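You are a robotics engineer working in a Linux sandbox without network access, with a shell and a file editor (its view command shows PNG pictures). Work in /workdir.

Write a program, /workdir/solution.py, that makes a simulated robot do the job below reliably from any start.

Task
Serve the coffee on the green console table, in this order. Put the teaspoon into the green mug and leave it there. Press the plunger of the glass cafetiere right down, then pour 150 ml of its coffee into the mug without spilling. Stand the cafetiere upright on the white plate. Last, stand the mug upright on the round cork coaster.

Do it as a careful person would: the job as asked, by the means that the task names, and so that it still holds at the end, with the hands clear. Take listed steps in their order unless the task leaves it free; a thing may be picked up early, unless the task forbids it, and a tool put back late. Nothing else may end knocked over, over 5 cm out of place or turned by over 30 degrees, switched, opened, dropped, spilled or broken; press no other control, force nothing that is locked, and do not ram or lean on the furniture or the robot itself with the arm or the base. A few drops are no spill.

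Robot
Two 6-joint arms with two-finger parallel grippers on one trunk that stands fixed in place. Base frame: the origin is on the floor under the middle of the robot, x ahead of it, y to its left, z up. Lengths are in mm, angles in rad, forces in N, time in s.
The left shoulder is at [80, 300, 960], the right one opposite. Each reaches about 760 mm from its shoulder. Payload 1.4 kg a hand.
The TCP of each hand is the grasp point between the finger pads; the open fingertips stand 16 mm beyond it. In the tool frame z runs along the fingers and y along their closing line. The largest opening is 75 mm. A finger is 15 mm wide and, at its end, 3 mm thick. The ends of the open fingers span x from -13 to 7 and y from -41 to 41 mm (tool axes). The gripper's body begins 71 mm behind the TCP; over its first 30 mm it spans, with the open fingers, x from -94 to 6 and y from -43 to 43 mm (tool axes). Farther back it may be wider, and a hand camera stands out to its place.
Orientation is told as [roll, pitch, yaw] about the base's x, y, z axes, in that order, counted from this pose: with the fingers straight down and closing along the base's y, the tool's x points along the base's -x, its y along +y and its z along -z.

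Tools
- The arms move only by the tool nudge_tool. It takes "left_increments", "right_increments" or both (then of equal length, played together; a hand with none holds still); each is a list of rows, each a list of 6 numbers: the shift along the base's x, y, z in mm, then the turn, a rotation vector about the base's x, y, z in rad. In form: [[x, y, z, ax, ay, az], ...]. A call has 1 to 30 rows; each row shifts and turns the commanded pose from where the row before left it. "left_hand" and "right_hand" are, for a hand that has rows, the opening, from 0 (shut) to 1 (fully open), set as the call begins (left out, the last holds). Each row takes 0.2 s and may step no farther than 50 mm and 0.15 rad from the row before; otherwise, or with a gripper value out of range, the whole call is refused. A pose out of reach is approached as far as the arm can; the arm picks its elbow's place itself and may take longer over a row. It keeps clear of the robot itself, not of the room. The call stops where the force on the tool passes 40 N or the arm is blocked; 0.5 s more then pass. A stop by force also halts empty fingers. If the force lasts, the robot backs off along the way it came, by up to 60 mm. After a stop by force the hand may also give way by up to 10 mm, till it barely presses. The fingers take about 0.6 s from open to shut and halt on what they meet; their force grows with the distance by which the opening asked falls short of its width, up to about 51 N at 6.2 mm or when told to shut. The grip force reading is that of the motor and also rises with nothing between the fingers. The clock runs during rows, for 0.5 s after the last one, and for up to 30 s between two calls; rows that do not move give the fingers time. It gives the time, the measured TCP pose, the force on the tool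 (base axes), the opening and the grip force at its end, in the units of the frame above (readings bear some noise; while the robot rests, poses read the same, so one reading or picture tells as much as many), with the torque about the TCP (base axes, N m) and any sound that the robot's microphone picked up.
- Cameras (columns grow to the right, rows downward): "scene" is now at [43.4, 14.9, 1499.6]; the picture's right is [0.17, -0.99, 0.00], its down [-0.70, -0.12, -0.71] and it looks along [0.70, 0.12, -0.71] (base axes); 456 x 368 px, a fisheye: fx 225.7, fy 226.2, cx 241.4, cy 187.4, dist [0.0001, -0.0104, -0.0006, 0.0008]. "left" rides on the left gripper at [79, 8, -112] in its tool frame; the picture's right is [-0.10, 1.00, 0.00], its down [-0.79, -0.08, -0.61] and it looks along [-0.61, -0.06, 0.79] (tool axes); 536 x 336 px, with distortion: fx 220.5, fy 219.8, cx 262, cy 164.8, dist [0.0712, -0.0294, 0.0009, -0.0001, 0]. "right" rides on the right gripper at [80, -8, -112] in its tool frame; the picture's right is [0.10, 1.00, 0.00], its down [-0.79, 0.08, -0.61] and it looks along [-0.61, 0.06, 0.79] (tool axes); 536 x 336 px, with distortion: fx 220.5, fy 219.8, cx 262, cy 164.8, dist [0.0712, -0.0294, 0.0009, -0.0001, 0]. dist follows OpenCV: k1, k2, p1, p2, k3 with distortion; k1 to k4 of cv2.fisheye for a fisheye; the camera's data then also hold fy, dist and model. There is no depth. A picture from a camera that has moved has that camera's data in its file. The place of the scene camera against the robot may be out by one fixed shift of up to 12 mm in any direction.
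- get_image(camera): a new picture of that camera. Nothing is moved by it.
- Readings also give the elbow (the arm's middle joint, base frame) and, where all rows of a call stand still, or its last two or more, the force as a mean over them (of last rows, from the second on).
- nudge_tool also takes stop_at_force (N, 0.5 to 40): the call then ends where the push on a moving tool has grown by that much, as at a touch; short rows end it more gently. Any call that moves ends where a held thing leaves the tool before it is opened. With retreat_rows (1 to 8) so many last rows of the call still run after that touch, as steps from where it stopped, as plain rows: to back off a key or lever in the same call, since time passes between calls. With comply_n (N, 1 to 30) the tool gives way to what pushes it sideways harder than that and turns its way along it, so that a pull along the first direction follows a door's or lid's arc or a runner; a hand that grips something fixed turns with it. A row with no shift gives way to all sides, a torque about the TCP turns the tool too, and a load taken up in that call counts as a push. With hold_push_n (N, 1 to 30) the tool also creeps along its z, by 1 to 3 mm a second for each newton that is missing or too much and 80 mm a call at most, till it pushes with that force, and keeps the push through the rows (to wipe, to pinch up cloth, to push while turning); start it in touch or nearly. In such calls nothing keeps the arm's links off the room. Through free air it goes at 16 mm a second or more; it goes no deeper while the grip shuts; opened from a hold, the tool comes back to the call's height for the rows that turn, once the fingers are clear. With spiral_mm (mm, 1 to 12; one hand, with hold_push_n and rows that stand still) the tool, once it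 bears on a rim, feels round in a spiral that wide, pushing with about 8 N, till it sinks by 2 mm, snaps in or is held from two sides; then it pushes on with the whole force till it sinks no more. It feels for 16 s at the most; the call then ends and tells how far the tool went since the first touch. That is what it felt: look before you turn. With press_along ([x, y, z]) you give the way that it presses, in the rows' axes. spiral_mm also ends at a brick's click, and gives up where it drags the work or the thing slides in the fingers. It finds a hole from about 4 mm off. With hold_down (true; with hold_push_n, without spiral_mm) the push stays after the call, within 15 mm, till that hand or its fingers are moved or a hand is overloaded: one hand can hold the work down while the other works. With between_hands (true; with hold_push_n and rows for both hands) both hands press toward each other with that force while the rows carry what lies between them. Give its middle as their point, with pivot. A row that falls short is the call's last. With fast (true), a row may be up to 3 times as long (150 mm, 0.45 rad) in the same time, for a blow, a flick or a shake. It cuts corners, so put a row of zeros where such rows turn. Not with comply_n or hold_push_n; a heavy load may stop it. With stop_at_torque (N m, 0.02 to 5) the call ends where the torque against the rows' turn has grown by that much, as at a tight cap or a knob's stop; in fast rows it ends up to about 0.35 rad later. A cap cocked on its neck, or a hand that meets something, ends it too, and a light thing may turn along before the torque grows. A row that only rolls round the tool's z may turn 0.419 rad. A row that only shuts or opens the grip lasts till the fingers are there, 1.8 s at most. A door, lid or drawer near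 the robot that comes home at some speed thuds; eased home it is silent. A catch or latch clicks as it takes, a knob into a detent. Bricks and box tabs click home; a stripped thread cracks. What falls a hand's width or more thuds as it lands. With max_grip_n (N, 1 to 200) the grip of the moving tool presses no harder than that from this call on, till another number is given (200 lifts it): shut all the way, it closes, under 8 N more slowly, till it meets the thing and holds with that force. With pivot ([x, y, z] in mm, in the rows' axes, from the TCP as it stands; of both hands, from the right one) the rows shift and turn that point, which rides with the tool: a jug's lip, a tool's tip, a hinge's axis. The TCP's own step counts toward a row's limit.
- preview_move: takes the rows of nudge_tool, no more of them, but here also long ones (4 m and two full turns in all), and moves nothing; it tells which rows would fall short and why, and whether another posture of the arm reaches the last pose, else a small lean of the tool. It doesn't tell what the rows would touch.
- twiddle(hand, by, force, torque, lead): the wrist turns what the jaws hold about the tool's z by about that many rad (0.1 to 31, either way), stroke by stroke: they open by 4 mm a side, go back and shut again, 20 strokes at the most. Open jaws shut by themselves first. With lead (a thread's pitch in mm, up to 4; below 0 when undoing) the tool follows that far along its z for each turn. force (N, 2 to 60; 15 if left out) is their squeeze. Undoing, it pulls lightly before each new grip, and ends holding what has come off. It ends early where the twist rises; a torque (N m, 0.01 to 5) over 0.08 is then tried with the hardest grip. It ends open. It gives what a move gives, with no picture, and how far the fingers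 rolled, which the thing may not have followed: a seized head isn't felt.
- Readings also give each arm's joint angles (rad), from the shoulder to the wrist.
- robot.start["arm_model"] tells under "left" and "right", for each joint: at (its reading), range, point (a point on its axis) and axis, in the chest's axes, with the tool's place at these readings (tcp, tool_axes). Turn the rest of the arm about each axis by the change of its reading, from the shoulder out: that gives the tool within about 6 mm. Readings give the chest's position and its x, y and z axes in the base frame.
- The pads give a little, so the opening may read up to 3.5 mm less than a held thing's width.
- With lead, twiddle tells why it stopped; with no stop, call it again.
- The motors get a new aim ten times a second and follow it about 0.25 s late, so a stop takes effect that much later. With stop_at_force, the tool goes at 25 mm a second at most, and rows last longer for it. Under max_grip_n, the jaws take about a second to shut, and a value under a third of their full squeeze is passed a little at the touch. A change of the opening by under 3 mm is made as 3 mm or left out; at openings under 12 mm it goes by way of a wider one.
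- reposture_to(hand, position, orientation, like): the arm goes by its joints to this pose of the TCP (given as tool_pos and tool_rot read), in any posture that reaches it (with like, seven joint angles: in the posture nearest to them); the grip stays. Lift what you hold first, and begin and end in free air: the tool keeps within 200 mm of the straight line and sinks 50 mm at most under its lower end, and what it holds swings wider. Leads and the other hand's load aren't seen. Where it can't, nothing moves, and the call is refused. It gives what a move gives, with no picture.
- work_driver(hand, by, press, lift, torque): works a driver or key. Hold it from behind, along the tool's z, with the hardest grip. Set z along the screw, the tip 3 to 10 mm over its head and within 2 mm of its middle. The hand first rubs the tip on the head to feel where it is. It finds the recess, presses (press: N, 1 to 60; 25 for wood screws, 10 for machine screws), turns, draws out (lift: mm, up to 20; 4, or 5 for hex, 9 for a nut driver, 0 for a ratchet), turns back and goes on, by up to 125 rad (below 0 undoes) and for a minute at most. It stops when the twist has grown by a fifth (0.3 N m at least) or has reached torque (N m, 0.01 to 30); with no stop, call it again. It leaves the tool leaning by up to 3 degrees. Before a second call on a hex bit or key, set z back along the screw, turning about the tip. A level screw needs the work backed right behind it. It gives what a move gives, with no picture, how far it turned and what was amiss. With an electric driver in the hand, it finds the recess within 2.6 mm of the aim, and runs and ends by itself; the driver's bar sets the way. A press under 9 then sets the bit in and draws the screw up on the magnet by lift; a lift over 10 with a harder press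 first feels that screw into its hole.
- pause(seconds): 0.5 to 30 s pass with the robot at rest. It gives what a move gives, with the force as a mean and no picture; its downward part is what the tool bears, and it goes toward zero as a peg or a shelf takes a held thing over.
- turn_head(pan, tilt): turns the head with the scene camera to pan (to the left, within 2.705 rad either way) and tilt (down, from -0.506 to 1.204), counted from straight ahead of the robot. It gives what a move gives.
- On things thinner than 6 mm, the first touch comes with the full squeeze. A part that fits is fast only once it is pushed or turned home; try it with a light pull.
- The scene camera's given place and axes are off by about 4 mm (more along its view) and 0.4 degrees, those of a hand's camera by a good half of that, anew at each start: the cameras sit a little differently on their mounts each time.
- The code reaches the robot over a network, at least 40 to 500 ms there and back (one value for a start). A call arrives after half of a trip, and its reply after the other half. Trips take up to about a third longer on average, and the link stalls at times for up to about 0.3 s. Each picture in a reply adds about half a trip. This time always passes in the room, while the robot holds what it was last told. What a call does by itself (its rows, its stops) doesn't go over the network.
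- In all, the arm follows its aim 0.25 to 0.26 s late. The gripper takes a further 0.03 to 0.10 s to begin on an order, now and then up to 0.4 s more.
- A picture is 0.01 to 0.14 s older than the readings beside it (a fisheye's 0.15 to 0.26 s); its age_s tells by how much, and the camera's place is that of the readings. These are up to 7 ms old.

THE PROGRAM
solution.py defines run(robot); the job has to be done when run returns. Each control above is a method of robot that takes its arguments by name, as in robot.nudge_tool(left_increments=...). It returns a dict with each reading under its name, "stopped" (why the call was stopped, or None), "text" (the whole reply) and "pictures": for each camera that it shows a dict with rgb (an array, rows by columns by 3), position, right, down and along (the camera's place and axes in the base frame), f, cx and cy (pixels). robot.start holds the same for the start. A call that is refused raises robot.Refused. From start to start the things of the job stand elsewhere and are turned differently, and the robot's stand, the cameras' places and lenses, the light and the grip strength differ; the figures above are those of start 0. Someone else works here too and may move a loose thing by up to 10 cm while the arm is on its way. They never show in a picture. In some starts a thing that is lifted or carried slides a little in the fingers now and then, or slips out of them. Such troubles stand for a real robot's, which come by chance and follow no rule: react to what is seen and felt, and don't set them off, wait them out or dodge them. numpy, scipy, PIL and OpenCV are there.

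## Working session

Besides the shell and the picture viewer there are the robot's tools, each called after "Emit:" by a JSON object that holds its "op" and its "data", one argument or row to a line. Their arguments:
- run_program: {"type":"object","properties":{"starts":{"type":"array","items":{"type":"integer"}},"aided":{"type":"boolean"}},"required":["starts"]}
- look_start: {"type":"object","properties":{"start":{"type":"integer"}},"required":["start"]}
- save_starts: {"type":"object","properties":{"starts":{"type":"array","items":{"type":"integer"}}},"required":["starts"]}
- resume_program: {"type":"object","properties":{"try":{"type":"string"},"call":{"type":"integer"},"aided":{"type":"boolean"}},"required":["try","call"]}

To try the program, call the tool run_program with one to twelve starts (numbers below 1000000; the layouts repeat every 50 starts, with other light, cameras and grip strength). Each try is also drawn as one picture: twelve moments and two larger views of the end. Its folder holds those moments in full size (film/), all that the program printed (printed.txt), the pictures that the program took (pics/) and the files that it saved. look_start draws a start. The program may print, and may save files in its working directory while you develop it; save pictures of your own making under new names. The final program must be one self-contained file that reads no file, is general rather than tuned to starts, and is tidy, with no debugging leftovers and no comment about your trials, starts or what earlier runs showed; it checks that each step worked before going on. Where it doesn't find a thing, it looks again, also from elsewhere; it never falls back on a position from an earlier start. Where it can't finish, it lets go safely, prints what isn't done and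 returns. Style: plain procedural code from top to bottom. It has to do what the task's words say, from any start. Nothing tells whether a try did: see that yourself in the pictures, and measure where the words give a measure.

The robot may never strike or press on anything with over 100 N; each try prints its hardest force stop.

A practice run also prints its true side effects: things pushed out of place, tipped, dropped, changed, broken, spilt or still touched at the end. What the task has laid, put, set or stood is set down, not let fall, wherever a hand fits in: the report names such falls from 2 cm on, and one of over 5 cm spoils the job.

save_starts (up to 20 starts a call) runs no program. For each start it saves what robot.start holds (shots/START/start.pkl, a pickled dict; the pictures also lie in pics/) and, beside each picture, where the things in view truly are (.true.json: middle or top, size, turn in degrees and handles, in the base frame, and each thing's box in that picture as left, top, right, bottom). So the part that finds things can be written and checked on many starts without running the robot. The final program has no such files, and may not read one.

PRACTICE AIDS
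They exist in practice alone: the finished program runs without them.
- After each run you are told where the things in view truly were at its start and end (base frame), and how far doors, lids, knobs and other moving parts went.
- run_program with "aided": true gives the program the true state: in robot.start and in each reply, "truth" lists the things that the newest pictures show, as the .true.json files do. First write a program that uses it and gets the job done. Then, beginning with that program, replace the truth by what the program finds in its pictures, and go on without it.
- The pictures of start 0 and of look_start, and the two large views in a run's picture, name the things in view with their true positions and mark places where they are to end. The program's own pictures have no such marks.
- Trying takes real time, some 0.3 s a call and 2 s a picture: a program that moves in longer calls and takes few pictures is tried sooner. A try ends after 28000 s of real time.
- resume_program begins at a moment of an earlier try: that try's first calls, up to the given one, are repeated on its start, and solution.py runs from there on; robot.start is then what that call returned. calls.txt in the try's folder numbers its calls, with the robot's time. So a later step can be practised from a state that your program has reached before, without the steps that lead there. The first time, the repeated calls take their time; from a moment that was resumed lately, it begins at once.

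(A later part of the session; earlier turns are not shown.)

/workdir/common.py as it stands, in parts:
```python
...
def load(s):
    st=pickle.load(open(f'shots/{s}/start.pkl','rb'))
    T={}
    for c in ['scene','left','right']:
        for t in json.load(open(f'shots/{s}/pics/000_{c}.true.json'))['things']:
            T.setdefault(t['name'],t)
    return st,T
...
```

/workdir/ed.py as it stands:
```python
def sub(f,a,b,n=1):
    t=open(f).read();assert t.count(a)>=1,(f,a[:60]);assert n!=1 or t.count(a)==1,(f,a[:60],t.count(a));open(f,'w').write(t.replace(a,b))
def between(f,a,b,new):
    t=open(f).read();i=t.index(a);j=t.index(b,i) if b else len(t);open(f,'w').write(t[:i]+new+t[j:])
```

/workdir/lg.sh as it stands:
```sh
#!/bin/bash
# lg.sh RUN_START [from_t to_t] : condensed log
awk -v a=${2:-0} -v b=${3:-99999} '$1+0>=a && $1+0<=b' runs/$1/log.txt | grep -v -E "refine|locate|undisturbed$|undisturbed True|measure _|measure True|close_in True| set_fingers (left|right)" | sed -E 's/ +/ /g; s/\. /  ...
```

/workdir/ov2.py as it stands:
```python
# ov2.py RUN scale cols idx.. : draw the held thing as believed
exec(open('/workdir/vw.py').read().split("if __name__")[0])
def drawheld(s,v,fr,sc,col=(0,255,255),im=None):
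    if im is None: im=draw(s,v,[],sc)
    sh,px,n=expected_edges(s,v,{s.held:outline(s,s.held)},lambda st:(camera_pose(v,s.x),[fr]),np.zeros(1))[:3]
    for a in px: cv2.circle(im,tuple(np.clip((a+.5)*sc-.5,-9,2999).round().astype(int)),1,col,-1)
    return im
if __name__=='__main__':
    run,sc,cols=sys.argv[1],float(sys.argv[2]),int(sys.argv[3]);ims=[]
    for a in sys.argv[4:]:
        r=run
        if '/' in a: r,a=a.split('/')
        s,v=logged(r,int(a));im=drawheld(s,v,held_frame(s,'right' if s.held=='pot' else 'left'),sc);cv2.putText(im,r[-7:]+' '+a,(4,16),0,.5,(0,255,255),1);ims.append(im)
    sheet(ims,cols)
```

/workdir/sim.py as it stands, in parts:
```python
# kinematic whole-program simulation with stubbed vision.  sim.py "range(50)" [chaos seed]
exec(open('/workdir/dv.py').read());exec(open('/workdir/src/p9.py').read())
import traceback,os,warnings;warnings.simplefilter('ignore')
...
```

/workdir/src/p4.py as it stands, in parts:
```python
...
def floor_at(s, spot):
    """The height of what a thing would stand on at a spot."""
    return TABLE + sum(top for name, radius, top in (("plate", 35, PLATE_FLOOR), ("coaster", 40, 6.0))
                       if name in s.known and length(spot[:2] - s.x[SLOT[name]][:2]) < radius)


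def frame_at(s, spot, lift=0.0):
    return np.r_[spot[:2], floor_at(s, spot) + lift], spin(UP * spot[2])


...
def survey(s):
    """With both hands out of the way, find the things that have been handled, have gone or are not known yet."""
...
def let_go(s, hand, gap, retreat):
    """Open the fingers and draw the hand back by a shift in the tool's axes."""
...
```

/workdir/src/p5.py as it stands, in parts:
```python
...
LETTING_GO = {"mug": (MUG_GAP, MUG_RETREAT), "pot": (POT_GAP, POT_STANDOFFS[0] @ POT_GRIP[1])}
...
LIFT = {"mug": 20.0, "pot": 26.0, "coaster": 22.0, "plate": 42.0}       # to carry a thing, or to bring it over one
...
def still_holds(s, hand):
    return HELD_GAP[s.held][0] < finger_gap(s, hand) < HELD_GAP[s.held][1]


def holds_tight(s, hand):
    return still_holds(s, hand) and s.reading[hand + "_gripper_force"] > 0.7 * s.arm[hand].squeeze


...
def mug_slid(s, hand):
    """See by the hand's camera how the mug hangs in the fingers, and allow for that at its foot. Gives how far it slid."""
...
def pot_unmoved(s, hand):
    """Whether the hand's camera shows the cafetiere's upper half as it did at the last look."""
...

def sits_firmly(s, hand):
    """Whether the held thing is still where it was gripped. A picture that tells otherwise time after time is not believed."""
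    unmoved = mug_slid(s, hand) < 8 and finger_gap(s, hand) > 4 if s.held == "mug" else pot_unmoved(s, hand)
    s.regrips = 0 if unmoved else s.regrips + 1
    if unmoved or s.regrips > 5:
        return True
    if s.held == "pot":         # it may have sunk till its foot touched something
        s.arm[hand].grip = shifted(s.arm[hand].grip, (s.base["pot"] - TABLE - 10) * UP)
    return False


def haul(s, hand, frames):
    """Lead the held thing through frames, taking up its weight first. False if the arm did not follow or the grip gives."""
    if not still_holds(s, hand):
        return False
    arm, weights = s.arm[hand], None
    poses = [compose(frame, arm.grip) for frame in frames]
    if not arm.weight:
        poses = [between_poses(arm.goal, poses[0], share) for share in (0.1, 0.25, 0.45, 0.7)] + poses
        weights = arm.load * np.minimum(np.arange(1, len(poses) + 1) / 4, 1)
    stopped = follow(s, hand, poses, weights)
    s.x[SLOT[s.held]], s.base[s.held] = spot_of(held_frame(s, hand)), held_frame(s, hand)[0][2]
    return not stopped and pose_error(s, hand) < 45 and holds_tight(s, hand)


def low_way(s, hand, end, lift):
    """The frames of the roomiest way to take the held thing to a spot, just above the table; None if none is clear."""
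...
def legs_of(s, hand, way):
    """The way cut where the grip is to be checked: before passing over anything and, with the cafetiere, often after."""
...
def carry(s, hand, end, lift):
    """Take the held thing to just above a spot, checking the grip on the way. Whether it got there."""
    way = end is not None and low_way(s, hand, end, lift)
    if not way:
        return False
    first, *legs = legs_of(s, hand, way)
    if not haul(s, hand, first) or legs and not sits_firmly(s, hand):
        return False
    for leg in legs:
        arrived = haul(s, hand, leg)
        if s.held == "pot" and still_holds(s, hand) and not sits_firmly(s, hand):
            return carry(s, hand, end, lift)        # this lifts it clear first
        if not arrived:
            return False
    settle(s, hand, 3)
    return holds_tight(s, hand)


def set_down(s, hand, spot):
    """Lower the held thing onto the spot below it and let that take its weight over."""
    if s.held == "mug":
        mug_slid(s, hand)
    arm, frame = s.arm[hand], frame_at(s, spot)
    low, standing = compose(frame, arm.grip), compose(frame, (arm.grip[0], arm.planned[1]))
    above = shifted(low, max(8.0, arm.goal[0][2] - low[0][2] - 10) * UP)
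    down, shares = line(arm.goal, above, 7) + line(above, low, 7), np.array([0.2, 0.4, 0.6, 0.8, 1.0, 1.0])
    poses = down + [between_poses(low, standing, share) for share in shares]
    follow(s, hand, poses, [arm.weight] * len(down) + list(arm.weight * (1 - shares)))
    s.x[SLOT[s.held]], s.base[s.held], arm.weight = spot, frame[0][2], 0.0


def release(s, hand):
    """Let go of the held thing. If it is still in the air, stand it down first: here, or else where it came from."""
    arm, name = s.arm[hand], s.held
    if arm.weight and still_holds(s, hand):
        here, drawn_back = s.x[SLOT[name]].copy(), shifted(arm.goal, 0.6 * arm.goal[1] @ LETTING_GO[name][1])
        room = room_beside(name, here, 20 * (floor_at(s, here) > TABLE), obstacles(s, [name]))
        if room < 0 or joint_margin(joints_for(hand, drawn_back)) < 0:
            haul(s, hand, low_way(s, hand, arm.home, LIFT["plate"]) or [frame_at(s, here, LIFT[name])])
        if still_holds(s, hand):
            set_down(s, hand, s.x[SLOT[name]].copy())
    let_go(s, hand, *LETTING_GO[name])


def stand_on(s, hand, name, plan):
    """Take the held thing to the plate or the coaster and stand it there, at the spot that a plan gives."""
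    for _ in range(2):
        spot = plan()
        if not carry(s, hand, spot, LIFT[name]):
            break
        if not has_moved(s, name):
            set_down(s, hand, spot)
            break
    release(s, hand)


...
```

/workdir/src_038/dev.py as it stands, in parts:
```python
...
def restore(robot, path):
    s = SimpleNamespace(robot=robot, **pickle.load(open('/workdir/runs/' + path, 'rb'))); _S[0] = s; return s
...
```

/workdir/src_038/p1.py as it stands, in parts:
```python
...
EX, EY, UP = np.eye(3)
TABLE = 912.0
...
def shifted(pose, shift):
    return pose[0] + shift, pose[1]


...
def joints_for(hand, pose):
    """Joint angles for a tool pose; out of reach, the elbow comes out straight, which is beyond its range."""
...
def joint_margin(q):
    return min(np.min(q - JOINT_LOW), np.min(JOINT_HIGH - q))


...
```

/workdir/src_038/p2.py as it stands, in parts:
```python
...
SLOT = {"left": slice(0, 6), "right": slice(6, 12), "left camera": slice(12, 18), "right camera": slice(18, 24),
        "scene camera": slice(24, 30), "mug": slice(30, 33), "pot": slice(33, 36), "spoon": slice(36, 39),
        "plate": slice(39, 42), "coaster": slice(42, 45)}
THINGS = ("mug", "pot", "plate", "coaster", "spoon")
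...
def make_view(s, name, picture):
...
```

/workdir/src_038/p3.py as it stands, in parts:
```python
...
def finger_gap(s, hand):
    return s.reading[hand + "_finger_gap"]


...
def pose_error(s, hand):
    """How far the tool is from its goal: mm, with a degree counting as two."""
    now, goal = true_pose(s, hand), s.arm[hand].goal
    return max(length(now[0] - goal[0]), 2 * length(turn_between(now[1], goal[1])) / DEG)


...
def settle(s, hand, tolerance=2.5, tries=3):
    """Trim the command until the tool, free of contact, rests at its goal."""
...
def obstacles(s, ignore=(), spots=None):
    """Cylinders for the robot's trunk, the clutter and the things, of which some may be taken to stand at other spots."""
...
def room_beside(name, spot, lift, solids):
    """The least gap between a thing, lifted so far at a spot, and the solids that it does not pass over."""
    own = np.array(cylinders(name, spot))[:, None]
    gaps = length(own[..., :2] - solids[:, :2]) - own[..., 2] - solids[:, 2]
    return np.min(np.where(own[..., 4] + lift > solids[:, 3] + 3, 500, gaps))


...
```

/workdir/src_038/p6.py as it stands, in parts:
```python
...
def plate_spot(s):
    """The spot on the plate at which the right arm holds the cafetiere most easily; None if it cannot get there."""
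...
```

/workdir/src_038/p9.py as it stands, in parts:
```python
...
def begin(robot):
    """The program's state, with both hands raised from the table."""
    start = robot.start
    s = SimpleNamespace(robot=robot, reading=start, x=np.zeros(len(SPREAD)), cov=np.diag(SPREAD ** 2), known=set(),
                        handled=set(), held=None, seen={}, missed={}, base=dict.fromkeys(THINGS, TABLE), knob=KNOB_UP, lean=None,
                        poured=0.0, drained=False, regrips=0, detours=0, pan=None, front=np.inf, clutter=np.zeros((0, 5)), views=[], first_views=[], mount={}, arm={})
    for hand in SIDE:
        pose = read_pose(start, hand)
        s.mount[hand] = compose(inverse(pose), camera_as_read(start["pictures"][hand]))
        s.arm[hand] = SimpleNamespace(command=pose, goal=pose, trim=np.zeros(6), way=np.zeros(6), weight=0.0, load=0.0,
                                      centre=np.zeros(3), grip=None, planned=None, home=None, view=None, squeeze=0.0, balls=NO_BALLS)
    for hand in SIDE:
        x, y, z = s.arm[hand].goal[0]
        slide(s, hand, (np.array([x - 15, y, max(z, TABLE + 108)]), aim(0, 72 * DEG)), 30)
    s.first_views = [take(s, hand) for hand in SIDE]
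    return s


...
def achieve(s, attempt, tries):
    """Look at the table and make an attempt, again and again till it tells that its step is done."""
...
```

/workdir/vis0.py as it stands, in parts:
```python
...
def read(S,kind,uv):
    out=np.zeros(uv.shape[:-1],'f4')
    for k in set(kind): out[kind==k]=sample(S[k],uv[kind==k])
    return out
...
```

View /workdir/v/a.png

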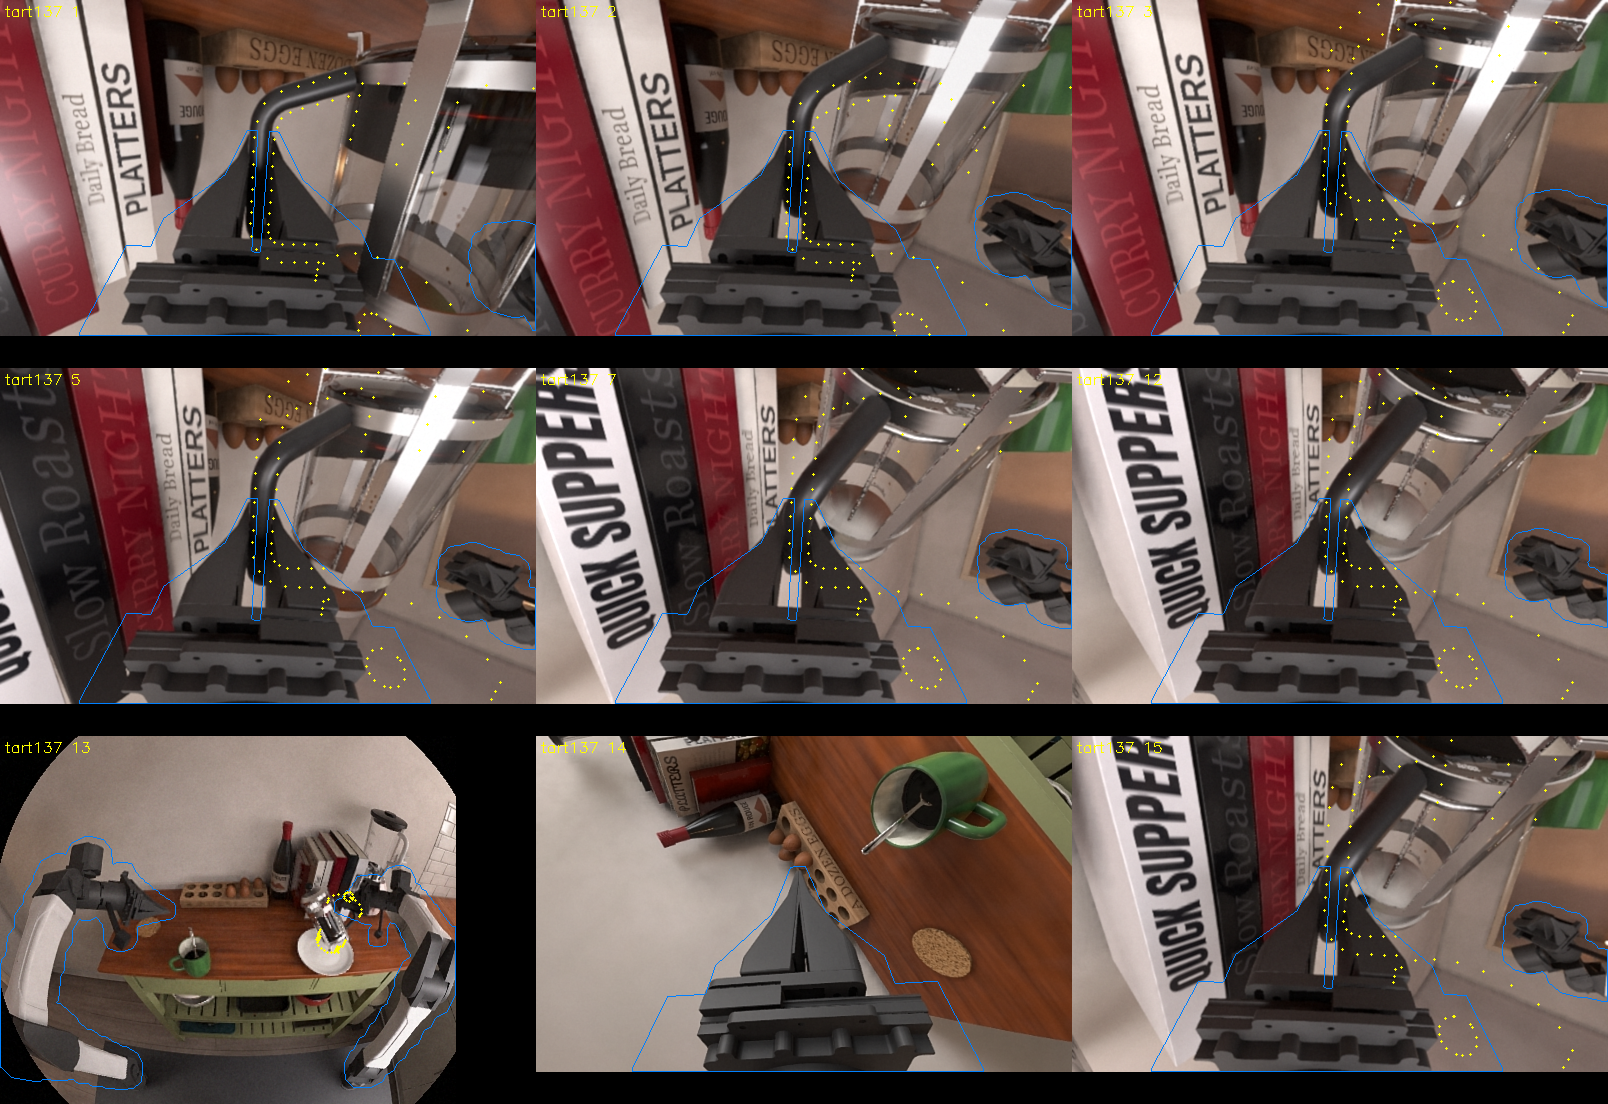

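```bash
cd /workdir && export OMP_NUM_THREADS=1 && W=190 ./lg.sh 038_start137 270 345 | grep -v "ML\|part" | head -70; grep -l "sits_firmly False" runs/*/log.txt; cat sm.sh
```

```text
 270.5  r 4 <[452 -33 1122] h-11 p9 r-60> err [0.3 -1 3.5] [0.2 -0.4 -0.3] lag 51 F [-2.3,-3.8,-9.1] gap 11.5 52.2 w9.2 
 270.5 pic 68 left
 272.3  r 4 <[452 -32 1125] h-11 p9 r-61> err [-0 -0.9 2.8] [0.5 -0.3 -0.2] lag 51 F [-2.9,-6.0,-10.4] gap 11.5 52.6 w9.2 
 272.3 pic 69 left
 273.9  r 4 <[451 -30 1127] h-11 p9 r-62> err [0 -0.3 4.5] [0.5 -0.4 -0.2] lag 49 F [0.3,-1.4,-8.6] gap 11.5 51.9 w9.2 
 273.9 pic 70 left
 275.6  r 4 <[451 -28 1130] h-11 p8 r-64> err [0.1 -1.3 5.4] [0.4 -0.6 -0.2] lag 48 F [-1.4,-2.9,-8.8] gap 11.5 52.3 w9.2 
 275.6 pic 71 left
 277.4  r 4 <[451 -26 1132] h-11 p8 r-65> err [-0.6 -1.3 4.5] [1.1 -0.5 -0.4] lag 47 F [-3.9,-5.8,-9.9] gap 11.5 52.2 w9.1 
 277.4 pic 72 left
 279.1  r 4 <[451 -24 1134] h-12 p8 r-66> err [-0.2 -1.9 6] [0.6 -0.9 -0.4] lag 44 F [-1.1,-4.7,-8.8] gap 11.5 52.2 w8.8 
 279.1 pic 73 left
 280.8  r 4 <[451 -23 1135] h-12 p7 r-67> err [-0.2 -1.3 3.1] [0.5 -0.4 -0.4] lag 45 F [-2.8,-5.2,-10.6] gap 11.5 51.9 w8.5 
 280.8 pic 74 left
 282.4  r 4 <[451 -23 1136] h-12 p7 r-67> err [-0.1 -0.1 1.4] [0.3 -0.2 -0.1] lag 37 F [-1.5,-1.7,-6.6] gap 11.5 52.1 w8.3 
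 282.4 pic 75 left
 284.1  r 4 <[451 -22 1136] h-12 p7 r-67> err [-0.3 -0.4 -0.2] [-0.1 -0 0] lag 37 F [-1.5,-1.8,-8.2] gap 11.5 51.7 w8.1 
 284.1 pic 76 left
 285.8  r 4 <[451 -22 1136] h-12 p7 r-67> err [-0.5 -0.2 -0.4] [-0 0.3 0.2] lag 42 F [-2.2,-4.6,-9.1] gap 11.5 52.1 w8.0 
 285.8 pic 77 left
 287.4  r 4 <[451 -22 1136] h-12 p7 r-67> err [-0.1 -0.1 3.4] [0.3 -0.4 -0] lag 41 F [-1.8,-4.4,-8.9] gap 11.5 51.4 w7.9 
 287.4 pic 78 left
 289.1  r 4 <[451 -22 1137] h-12 p7 r-67> err [-0.4 -0.8 2.8] [0 -0.3 -0.3] lag 38 F [-1.7,-2.6,-7.6] gap 11.3 52.1 w7.8 
 289.1 pic 79 left
 289.1 -> pour_on 1.19
 290.9  r 4 <[452 -41 1109] h-10 p11 r-54> err [0.9 -0.5 -2.7] [-0 0.5 -0.2] lag 48 F [1.6,5.7,-3.1] gap 11.3 52.0 w7.8 
 294.0 pic 80 left
 294.0 -> fill_mug 0.95
 297.4  r 12 <[391 -70 1010] h-34 p18 r2> err [0.5 -0.5 1.8] [0.2 -0.4 -0.7] lag 43 F [-1.9,-11.3,-9.8] gap 11.3 52.4 w7.7 
 297.4 sits_firmly right
 297.4 pic 81 right
 297.4 LIKE 0.92 [-3 -1]
 297.4 -> sits_firmly True
 297.4 stand_on right plate _
 301.3  r 8 <[510 -169 1026] h30 p18 r2> err [-1.1 -2.6 -0.4] [0.2 0.3 -0.2] lag 64 F [-6.2,0.1,-9.5] gap 11.3 52.3 w7.7 
 301.3 sits_firmly right
 301.3 pic 82 right
 301.3 LIKE 0.75 [0 0]
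 301.3 -> sits_firmly True
 303.8  r 7 <[556 -316 1026] h51 p18 r2> err [-11 16.8 13.7] [4.6 2.3 2.7] lag 24 F [-6.8,7.4,-6.4] gap 12.7 51.8 w7.7 
 304.6  r 1 <[556 -316 1026] h51 p18 r2> err [-10.1 13 12.2] [4.6 1.9 2.2] lag 26 F [-1.3,2.6,1.1] gap 12.4 51.7 w6.2 
 305.4  r 1 <[556 -316 1026] h51 p18 r2> err [-9.6 11.9 11] [4.1 1.6 2.3] lag 36 F [-5.6,6.0,1.4] gap 12.4 52.7 w4.7 
 306.2  r 1 <[556 -316 1026] h51 p18 r2> err [-8.4 10 9.9] [3.5 1.3 2] lag 46 F [-6.8,5.1,3.3] gap 12.7 52.6 w3.2 
 306.2 has_moved plate
 306.2 pic 83 scene
 306.2 pic 84 left
 306.2 pic 85 right
 306.2 -> has_moved True
 307.7  r 1 <[542 -294 1026] h53 p18 r2> err [2.5 -6.6 12.7] [1 -0.6 -1.3] lag 22 F [5.0,-3.2,6.0] gap 12.9 51.7 w3.2 
 307.7 sits_firmly right
 307.7 pic 86 right
 307.7 LIKE 0.22 [-14 1]
 307.7 -> sits_firmly False
 307.7 release right
 311.6  r 15 <[428 -80 1026] h-12 p18 r2> err [8.2 -31.8 16] [-5.9 -3.7 -7.7] lag 30 F [-1.2,-6.7,-3.9] gap 12.4 52.0 w3.2 
 311.6 set_down right [463.5 -27 -1.9]
 315.9  r 18 <[441 -120 984] h-20 p18 r0> err [11.9 -13.3 42.5] [-2 -7.3 -5.7] lag 33 F [-3.0,-2.6,6.9] gap 12.4 51.7 w0.0 
 315.9 let_go right 41.00 [10.3 -0 -96.5]
 316.8  r 1 <[453 -133 1027] h-26 p10 r1> err [1 -2.6 3.4] [-3.3 0.1 -1.3] lag 15 F [-3.3,-0.9,-2.1] gap 12.4 51.5 w0.0 
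 318.2 -> set_fingers 41.40
 320.2  r 7 <[366 -91 1034] h-26 p10 r1> err [7.3 -8.7 11.1] [-4.4 -3.3 -2.8] lag 4 F [0.3,-7.0,-1.7] gap 41.4 0.0 w0.0 
 320.2 -> pour_coffee True
 320.2 travel left <[310 410 1100] h-25 p38 r0> gap=0
 324.4  l 17 <[310 410 1100] h-25 p38 r-0> err [-0.6 -0.2 -0.6] [0.1 0.2 0] lag 3 F [2.8,1.5,3.6] gap 0.0 35.9 w0.0 
 324.4 travel right <[310 -410 1100] h25 p38 r-0> gap=0
 333.5  r 39 <[310 -410 1100] h25 p38 r0> err [-2.6 0.8 2.3] [-0.5 -0.1 0] lag 3 F [0.5,1.8,-2.9] gap 0.0 25.9 w0.0 
 333.5 pic 87 scene
 333.5 pic 88 left
 333.5 pic 89 right
 333.5 travel left <[320 270 1170] h-12 p40 r0>
runs/036_start103/log.txt
runs/036_start126/log.txt
runs/036_start138/log.txt
runs/038_start137/log.txt
runs/038_start142/log.txt
runs/040_start137/log.txt
runs/041_start137/log.txt
#!/bin/bash
# one-line summary of a run's events
for r in "$@"; do echo -n "${r#runs/}: "; grep -v "refine\|pic " $r/log.txt | awk '
/-> (undisturbed|measure|close_in|sits_firmly|lift_mug|take_pot|pinch_spoon|take_knob|peep|twist_pot) False/{printf "!%s@%d ", $3, $1}
/-> has_moved True/{printf "MOVED@%d ", $1}
/stopped|blocked/{ if ($2==".") printf "STOP(%s)@%d ", ($0 ~ /left the tool/ ? "left" : ($0 ~ /blocked/ ? "blocked" : "force")), $1}
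/LIKE/{printf "L%s ", $3}
/-> mug_slid/{printf "m%d ", $4}
$2=="move_mug"{printf "mv "} $2=="twist_pot"{printf "tw "} $2=="lay_spoon"{printf "lay "} $2=="dip_spoon"{printf "dip "} $2=="draw_spoon"{printf "draw "} $2=="fill_mug"{printf "FILL "} $2=="push_home"{printf "push "}
/LEAN None/{printf "nolean "}
/thud|crack/{printf "thud@%d ", $1}
/ AT /{ml=$NF} END{print "ml" ml, "t" $1}'; done
```

```bash
cd /workdir && export OMP_NUM_THREADS=1 && for r in 036_start103 036_start126 036_start138 038_start142 040_start137; do echo == $r; grep -B3 "sits_firmly False" runs/$r/log.txt | cut -c1-170; done; python ov2.py 038_start137 1 3 82 85 86 83 84 87
```

```text
== 036_start103
 300.9   sits_firmly _
 300.9     pic 55 right
 300.9     LIKE 0.30 [-14  10]
 300.9   -> sits_firmly False
== 036_start126
 217.8   sits_firmly _
 217.8     pic 43 right
 217.8     LIKE 0.09 [  9 -14]
 217.8   -> sits_firmly False
== 036_start138
 223.4   sits_firmly _
 223.4     pic 43 right
 223.4     LIKE 0.25 [-7 14]
 223.4   -> sits_firmly False
--
 281.9   sits_firmly _
 281.9     pic 55 right
 281.9     LIKE 0.15 [14 14]
 281.9   -> sits_firmly False
== 038_start142
 222.3   sits_firmly right
 222.3     pic 48 right
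 222.3     LIKE 0.19 [-14   5]
 222.3   -> sits_firmly False
== 040_start137
 307.4     sits_firmly right
 307.4       pic 1 right
 307.4       LIKE 0.18 [12  9]
 307.4     -> sits_firmly FalseTraceback (most recent call last):
  File "/workdir/ov2.py", line 13, in <module>
    s,v=logged(r,int(a));im=drawheld(s,v,held_frame(s,'right' if s.held=='pot' else 'left'),sc);cv2.putText(im,r[-7:]+' '+a,(4,16),0,.5,(0,255,255),1);ims.append(im)
                            ~~~~~~~~^^^^^^^^^^^^^^^^^^^^^^^^^^^^^^^^^^^^^^^^^^^^^^^^^^^^^^^^^^^
  File "/workdir/ov2.py", line 5, in drawheld
    sh,px,n=expected_edges(s,v,{s.held:outline(s,s.held)},lambda st:(camera_pose(v,s.x),[fr]),np.zeros(1))[:3]
                                       ~~~~~~~^^^^^^^^^^
  File "<string>", line 88, in outline
KeyError: None
```

View /workdir/v/a.png

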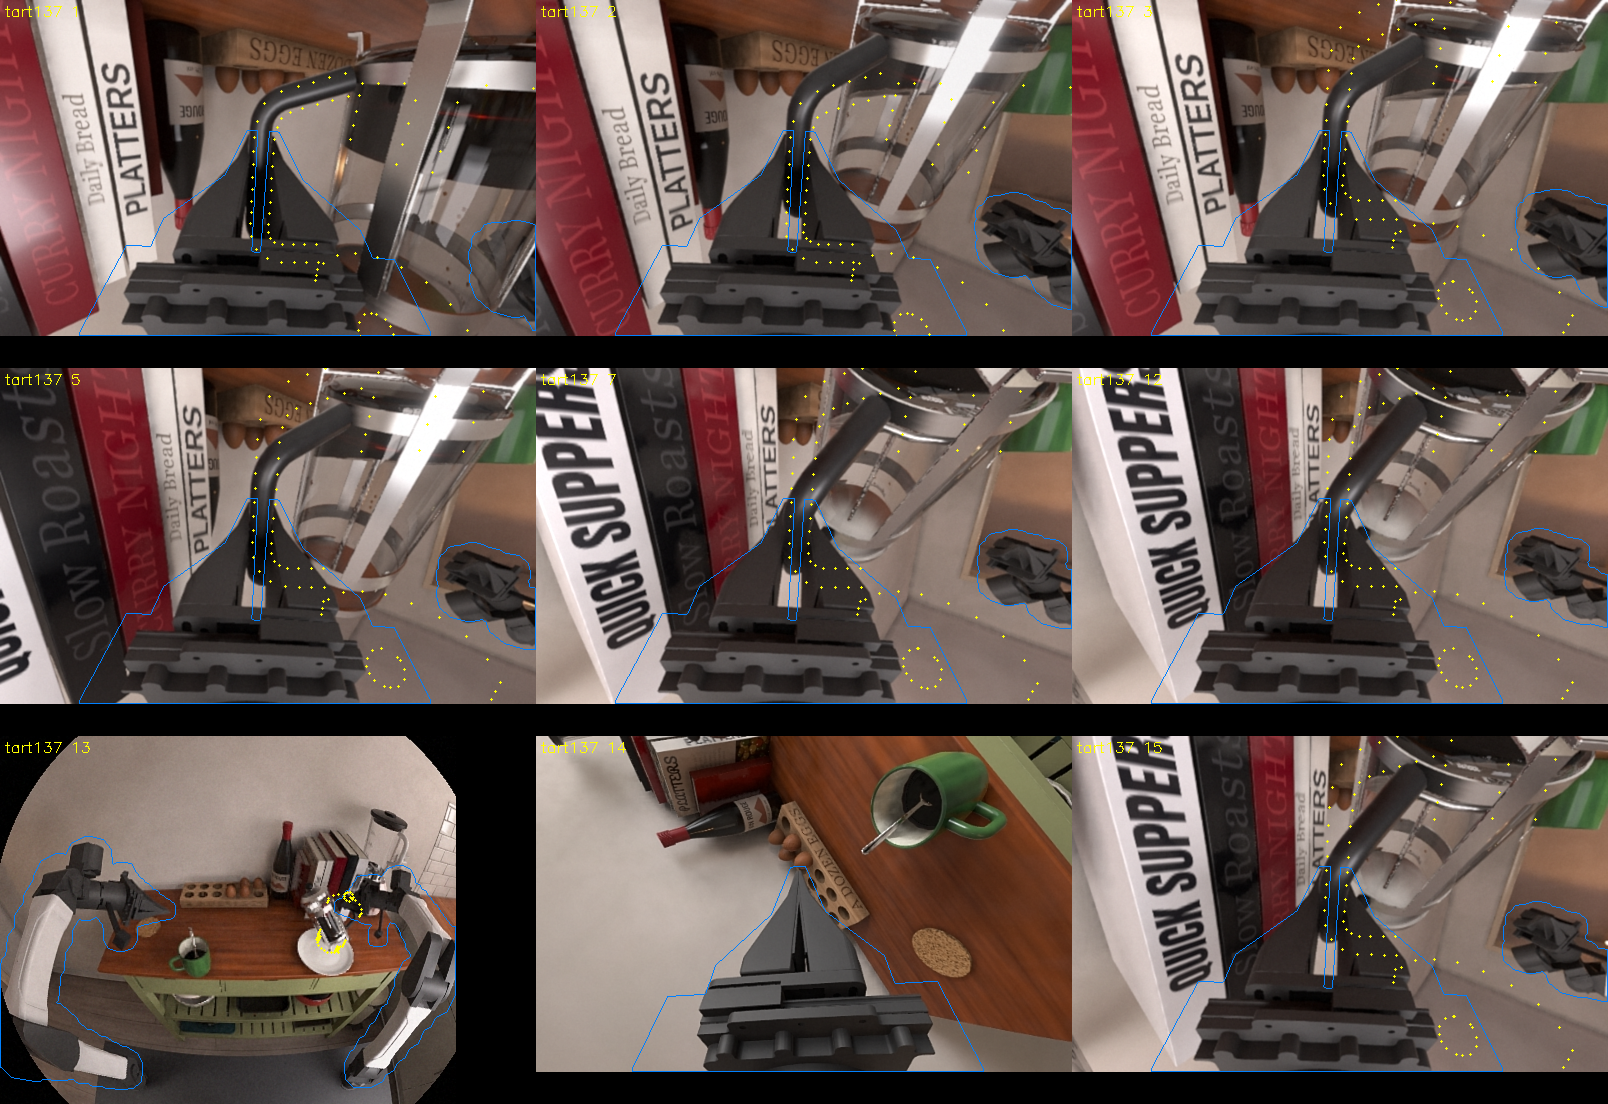

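```bash
cd /workdir && export OMP_NUM_THREADS=1 && python ov2.py 038_start137 1 3 82 85 83 036_start103/55 036_start126/43 036_start138/43 036_start138/55 038_start142/48 040_start137/1
```

```text
(no output)
```

View /workdir/v/a.png

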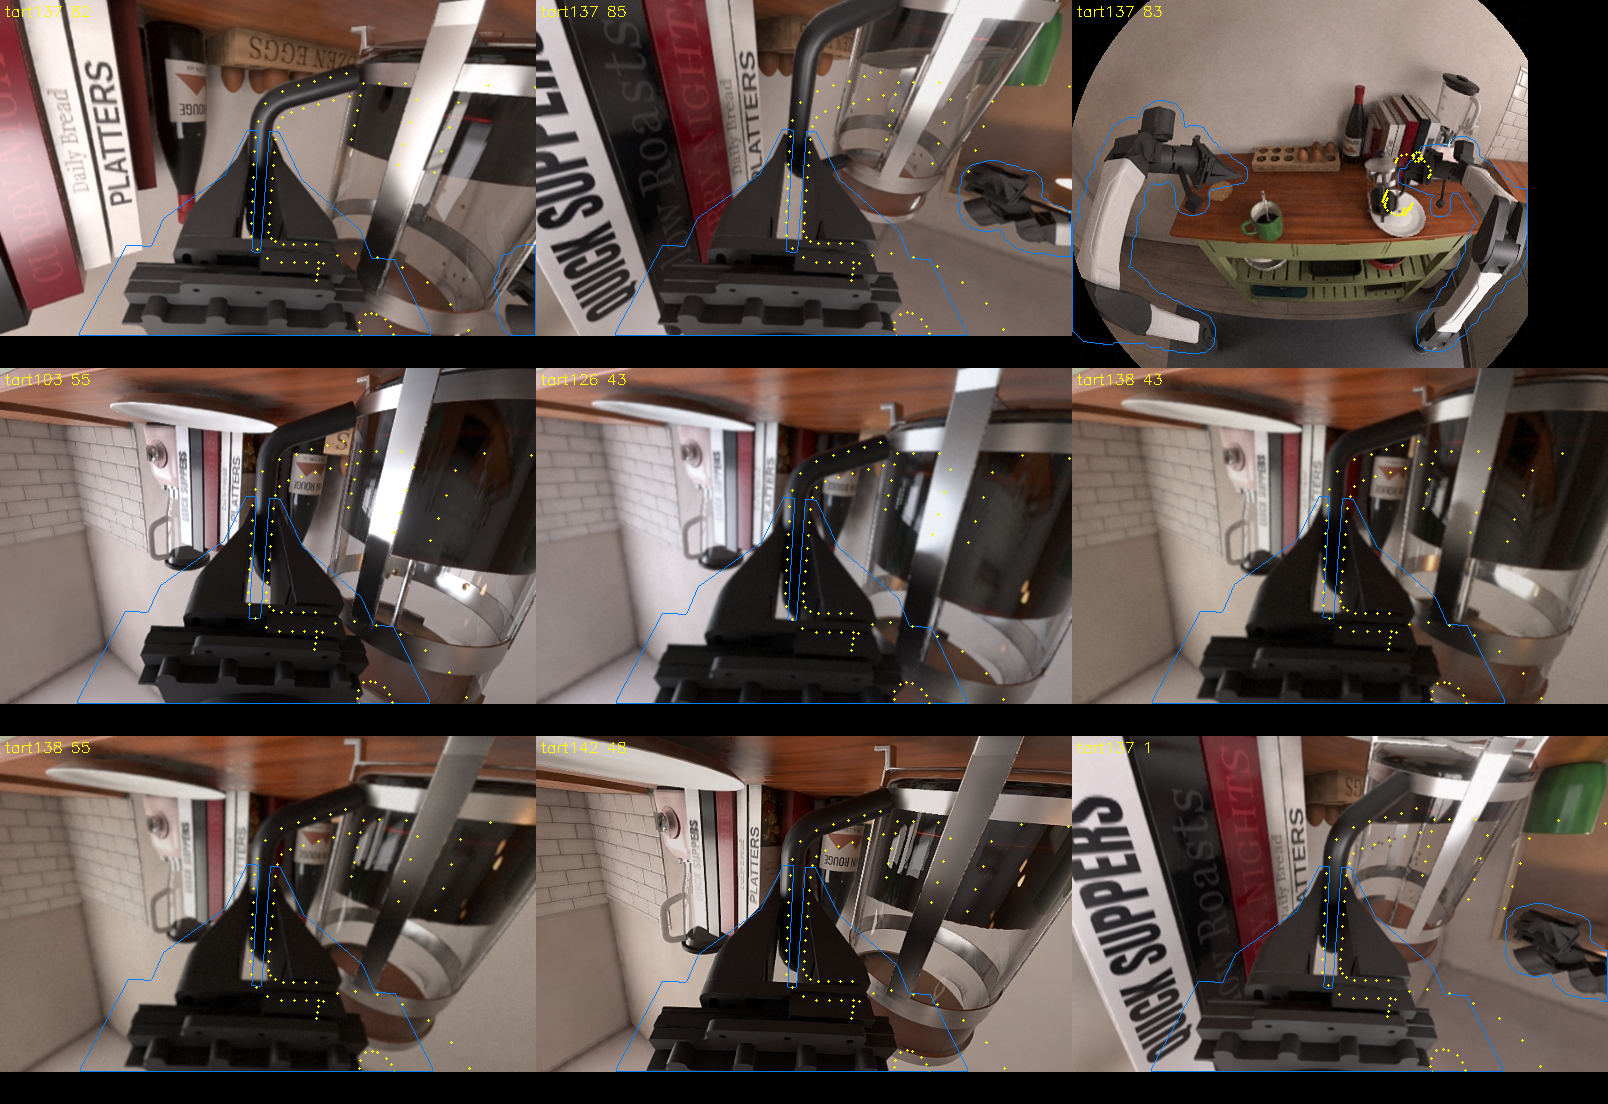

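```bash
cd /workdir && cat > e.py <<'EOF'
from ed import *
between('src/p5.py', 'def sits_firmly', 'def haul', '''def sits_firmly(s, hand):
    """Whether the held thing is still where it was gripped. A picture that tells otherwise time after time is not believed."""
    unmoved = mug_slid(s, hand) < 8 and finger_gap(s, hand) > 4 if s.held == "mug" else pot_unmoved(s, hand)
    s.regrips = 0 if unmoved else s.regrips + 1
    s.arm[hand].slid = 0 < s.regrips < 6
    return not s.arm[hand].slid


''')
sub('src/p5.py', '''    return not stopped and pose_error(s, hand) < 45 and holds_tight(s, hand)
''', '''    arm.slid = not holds_tight(s, hand)
    return not (stopped or arm.slid) and pose_error(s, hand) < 45
''')
between('src/p5.py', '    first, *legs = legs_of', 'def set_down', '''    legs = legs_of(s, hand, way)
    for i, leg in enumerate(legs):
        checked = s.held == "pot" or i + 1 < len(legs)
        if not haul(s, hand, leg) or checked and not sits_firmly(s, hand):
            return False
    settle(s, hand, 3)
    return holds_tight(s, hand)


''')
between('src/p5.py', 'def release', 'def stand_on', '''def release(s, hand):
    """Let go of the held thing. If it is still in the air, stand it down first: here, or else where it came from."""
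    arm, name = s.arm[hand], s.held
    if arm.weight and still_holds(s, hand):
        here, drawn_back = s.x[SLOT[name]].copy(), shifted(arm.goal, 0.6 * arm.goal[1] @ LETTING_GO[name][1])
        room = room_beside(name, here, 20 * (floor_at(s, here) > TABLE), obstacles(s, [name]))
        if name == "pot" and arm.slid:      # it has sunk till its foot touched something, and is not to be dragged
            arm.grip = shifted(arm.grip, 0.6 * (s.base[name] - TABLE) * UP)
        elif room < 0 or joint_margin(joints_for(hand, drawn_back)) < 0:
            haul(s, hand, low_way(s, hand, arm.home, LIFT["plate"]) or [frame_at(s, here, LIFT[name])])
        if still_holds(s, hand):
            set_down(s, hand, s.x[SLOT[name]].copy())
    let_go(s, hand, *LETTING_GO[name])


''')
sub('src/p9.py', 'squeeze=0.0,', 'squeeze=0.0, slid=False,')
EOF
PYTHONPATH=/workdir python e.py
cat > src/x5.py <<'EOF'

TRACE = 'sits_firmly carry'
RUN, SNAP, VIEW, K, GRIP, CALLS, TRIES = open('/workdir/resume.txt').read().split()
def dev_run(robot):
    s = restore(robot, RUN + '/snap_%s.pkl' % SNAP)
    V = pickle.load(open('/workdir/runs/%s/views.pkl' % RUN, 'rb'))[0][int(VIEW)]
    s.reading, s.x, s.cov, s.known, s.knob, s.base = V[2:8]
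    s.held, s.lean, s.arm, s.poured = V[8]['held'], V[8]['lean'], V[8]['arm'], 152.
    s.slant = dict.fromkeys(THINGS, np.eye(3))
    s.arm['left'].view = None; s.arm['right'].view = make_view(s, 'right', V[1]); s.arm['right'].slid = False
    real, done = globals()['follow'], []
    def weak(s, hand, poses, weights=None, **o):
        done.append(1)
        if len(done) == int(K) + 1: o['max_grip_n'] = float(GRIP)
        if len(done) == int(K) + 1 + int(CALLS): o['max_grip_n'] = 200
        return real(s, hand, poses, weights, **o)
    globals()['follow'] = weak
    stand_on(s, 'right', 'plate', lambda: plate_spot(s))
    if int(TRIES) == 0: survey(s)
    elif not achieve(s, pot_onto_plate, int(TRIES)): print('failed')
EOF
./build.sh src/x5.py; echo "038_start137 6 82 2 1 1 0" > resume.txt
```

```text
1988 solution.py
```

Emit:
{"op": "resume_program", "data": {
  "try": "038_start137",
  "call": 182
}}

```text
start 137: the program ran to its end; ended at 346 s after 25 calls; force stops 0; side effects: none; picture: runs/042_start137/film.png
truly, at the start (base frame, mm): teaspoon middle [435.0, 230.0, 919.0], turned 68.0 degrees; green mug middle [562.0, 143.0, 962.0], turned 125.0 degrees; cafetiere plunger middle [520.0, 0.0, 1115.0], slid to 0.2 (shut 0.0, open 118.0); cafetiere middle [520.0, -28.0, 996.0], turned -90.0 degrees; side plate middle [482.0, -262.0, 922.0], turned -99.0 degrees; coaster middle [596.0, 361.0, 915.0], turned 156.0 degrees; left console drawer middle [547.0, 226.0, 808.0], slid to 0.0 (shut 0.0, open 270.0); fork middle [598.0, 227.0, 798.0], turned -180.0 degrees; middle console drawer middle [547.0, -90.0, 808.0], slid to 0.0 (shut 0.0, open 270.0); right console drawer middle [547.0, -407.0, 808.0], slid to 0.0 (shut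 0.0, open 270.0); cafetiere lid middle [520.0, 0.0, 1094.0], turned -90.0 degrees; colander middle [590.0, 245.0, 604.0], turned -145.0 degrees; mixing bowl middle [590.0, 245.0, 578.0], turned -180.0 degrees; blender dial middle [641.0, -518.0, 986.0], turned to 0.0 degrees (shut 0.0, open 90.0)
truly, at the end (base frame, mm): teaspoon middle [446.0, 143.0, 982.0], turned -159.0 degrees; green mug middle [415.0, 158.0, 962.0], turned 117.0 degrees; cafetiere plunger middle [497.0, -144.0, 1000.0], slid to 118.0 (shut 0.0, open 118.0); cafetiere middle [520.0, -160.0, 998.0], turned -37.0 degrees; side plate middle [479.0, -257.0, 927.0], turned -104.0 degrees; coaster middle [596.0, 361.0, 915.0], turned 156.0 degrees; cafetiere lid middle [501.0, -139.0, 1096.0], turned -37.0 degrees; blender dial middle [641.0, -518.0, 986.0], turned to 0.0 degrees (shut 0.0, open 90.0); right console drawer middle [547.0, -407.0, 808.0], slid to 0.0 (shut 0.0, open 270.0); left console drawer middle [547.0, 226.0, 808.0], slid to 0.0 (shut 0.0, open 270.0); grey cookbook middle [730.0, -390.0, 1054.0], turned -180.0 degrees; black cookbook middle [732.0, -350.0, 1058.0], turned -180.0 degrees; red cookbook middle [734.0, -310.0, 1051.0], turned -180.0 degrees; blender jug middle [710.0, -524.0, 1195.0], turned -168.0 degrees; blender rotor middle [738.0, -518.0, 1099.0], turned to -0.0 degrees (shut 0.0, open 360.0); white cookbook middle [737.0, -276.0, 1041.0], turned -180.0 degrees
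truly, parts that move: cafetiere plunger slides from 0 (shut) to 118 (open) mm: 0.2 at the start, 0.2 to 118 on the way, 118 at the end; left console drawer slides from 0 (shut) to 270 (open) mm: 0 at the start, 0 to 0 on the way, 0 at the end; middle console drawer slides from 0 (shut) to 270 (open) mm: 0 at the start, 0 to 0 on the way, 0 at the end; right console drawer slides from 0 (shut) to 270 (open) mm: 0 at the start, 0 to 0 on the way, 0 at the end; blender dial turns from 0 (shut) to 90 (open) degrees: 0 at the start, 0 to 0 on the way, 0 at the end; blender rotor turns from 0 (shut) to 360 (open) degrees: -0 at the start, -0 to -0 on the way, -0 at the end
```

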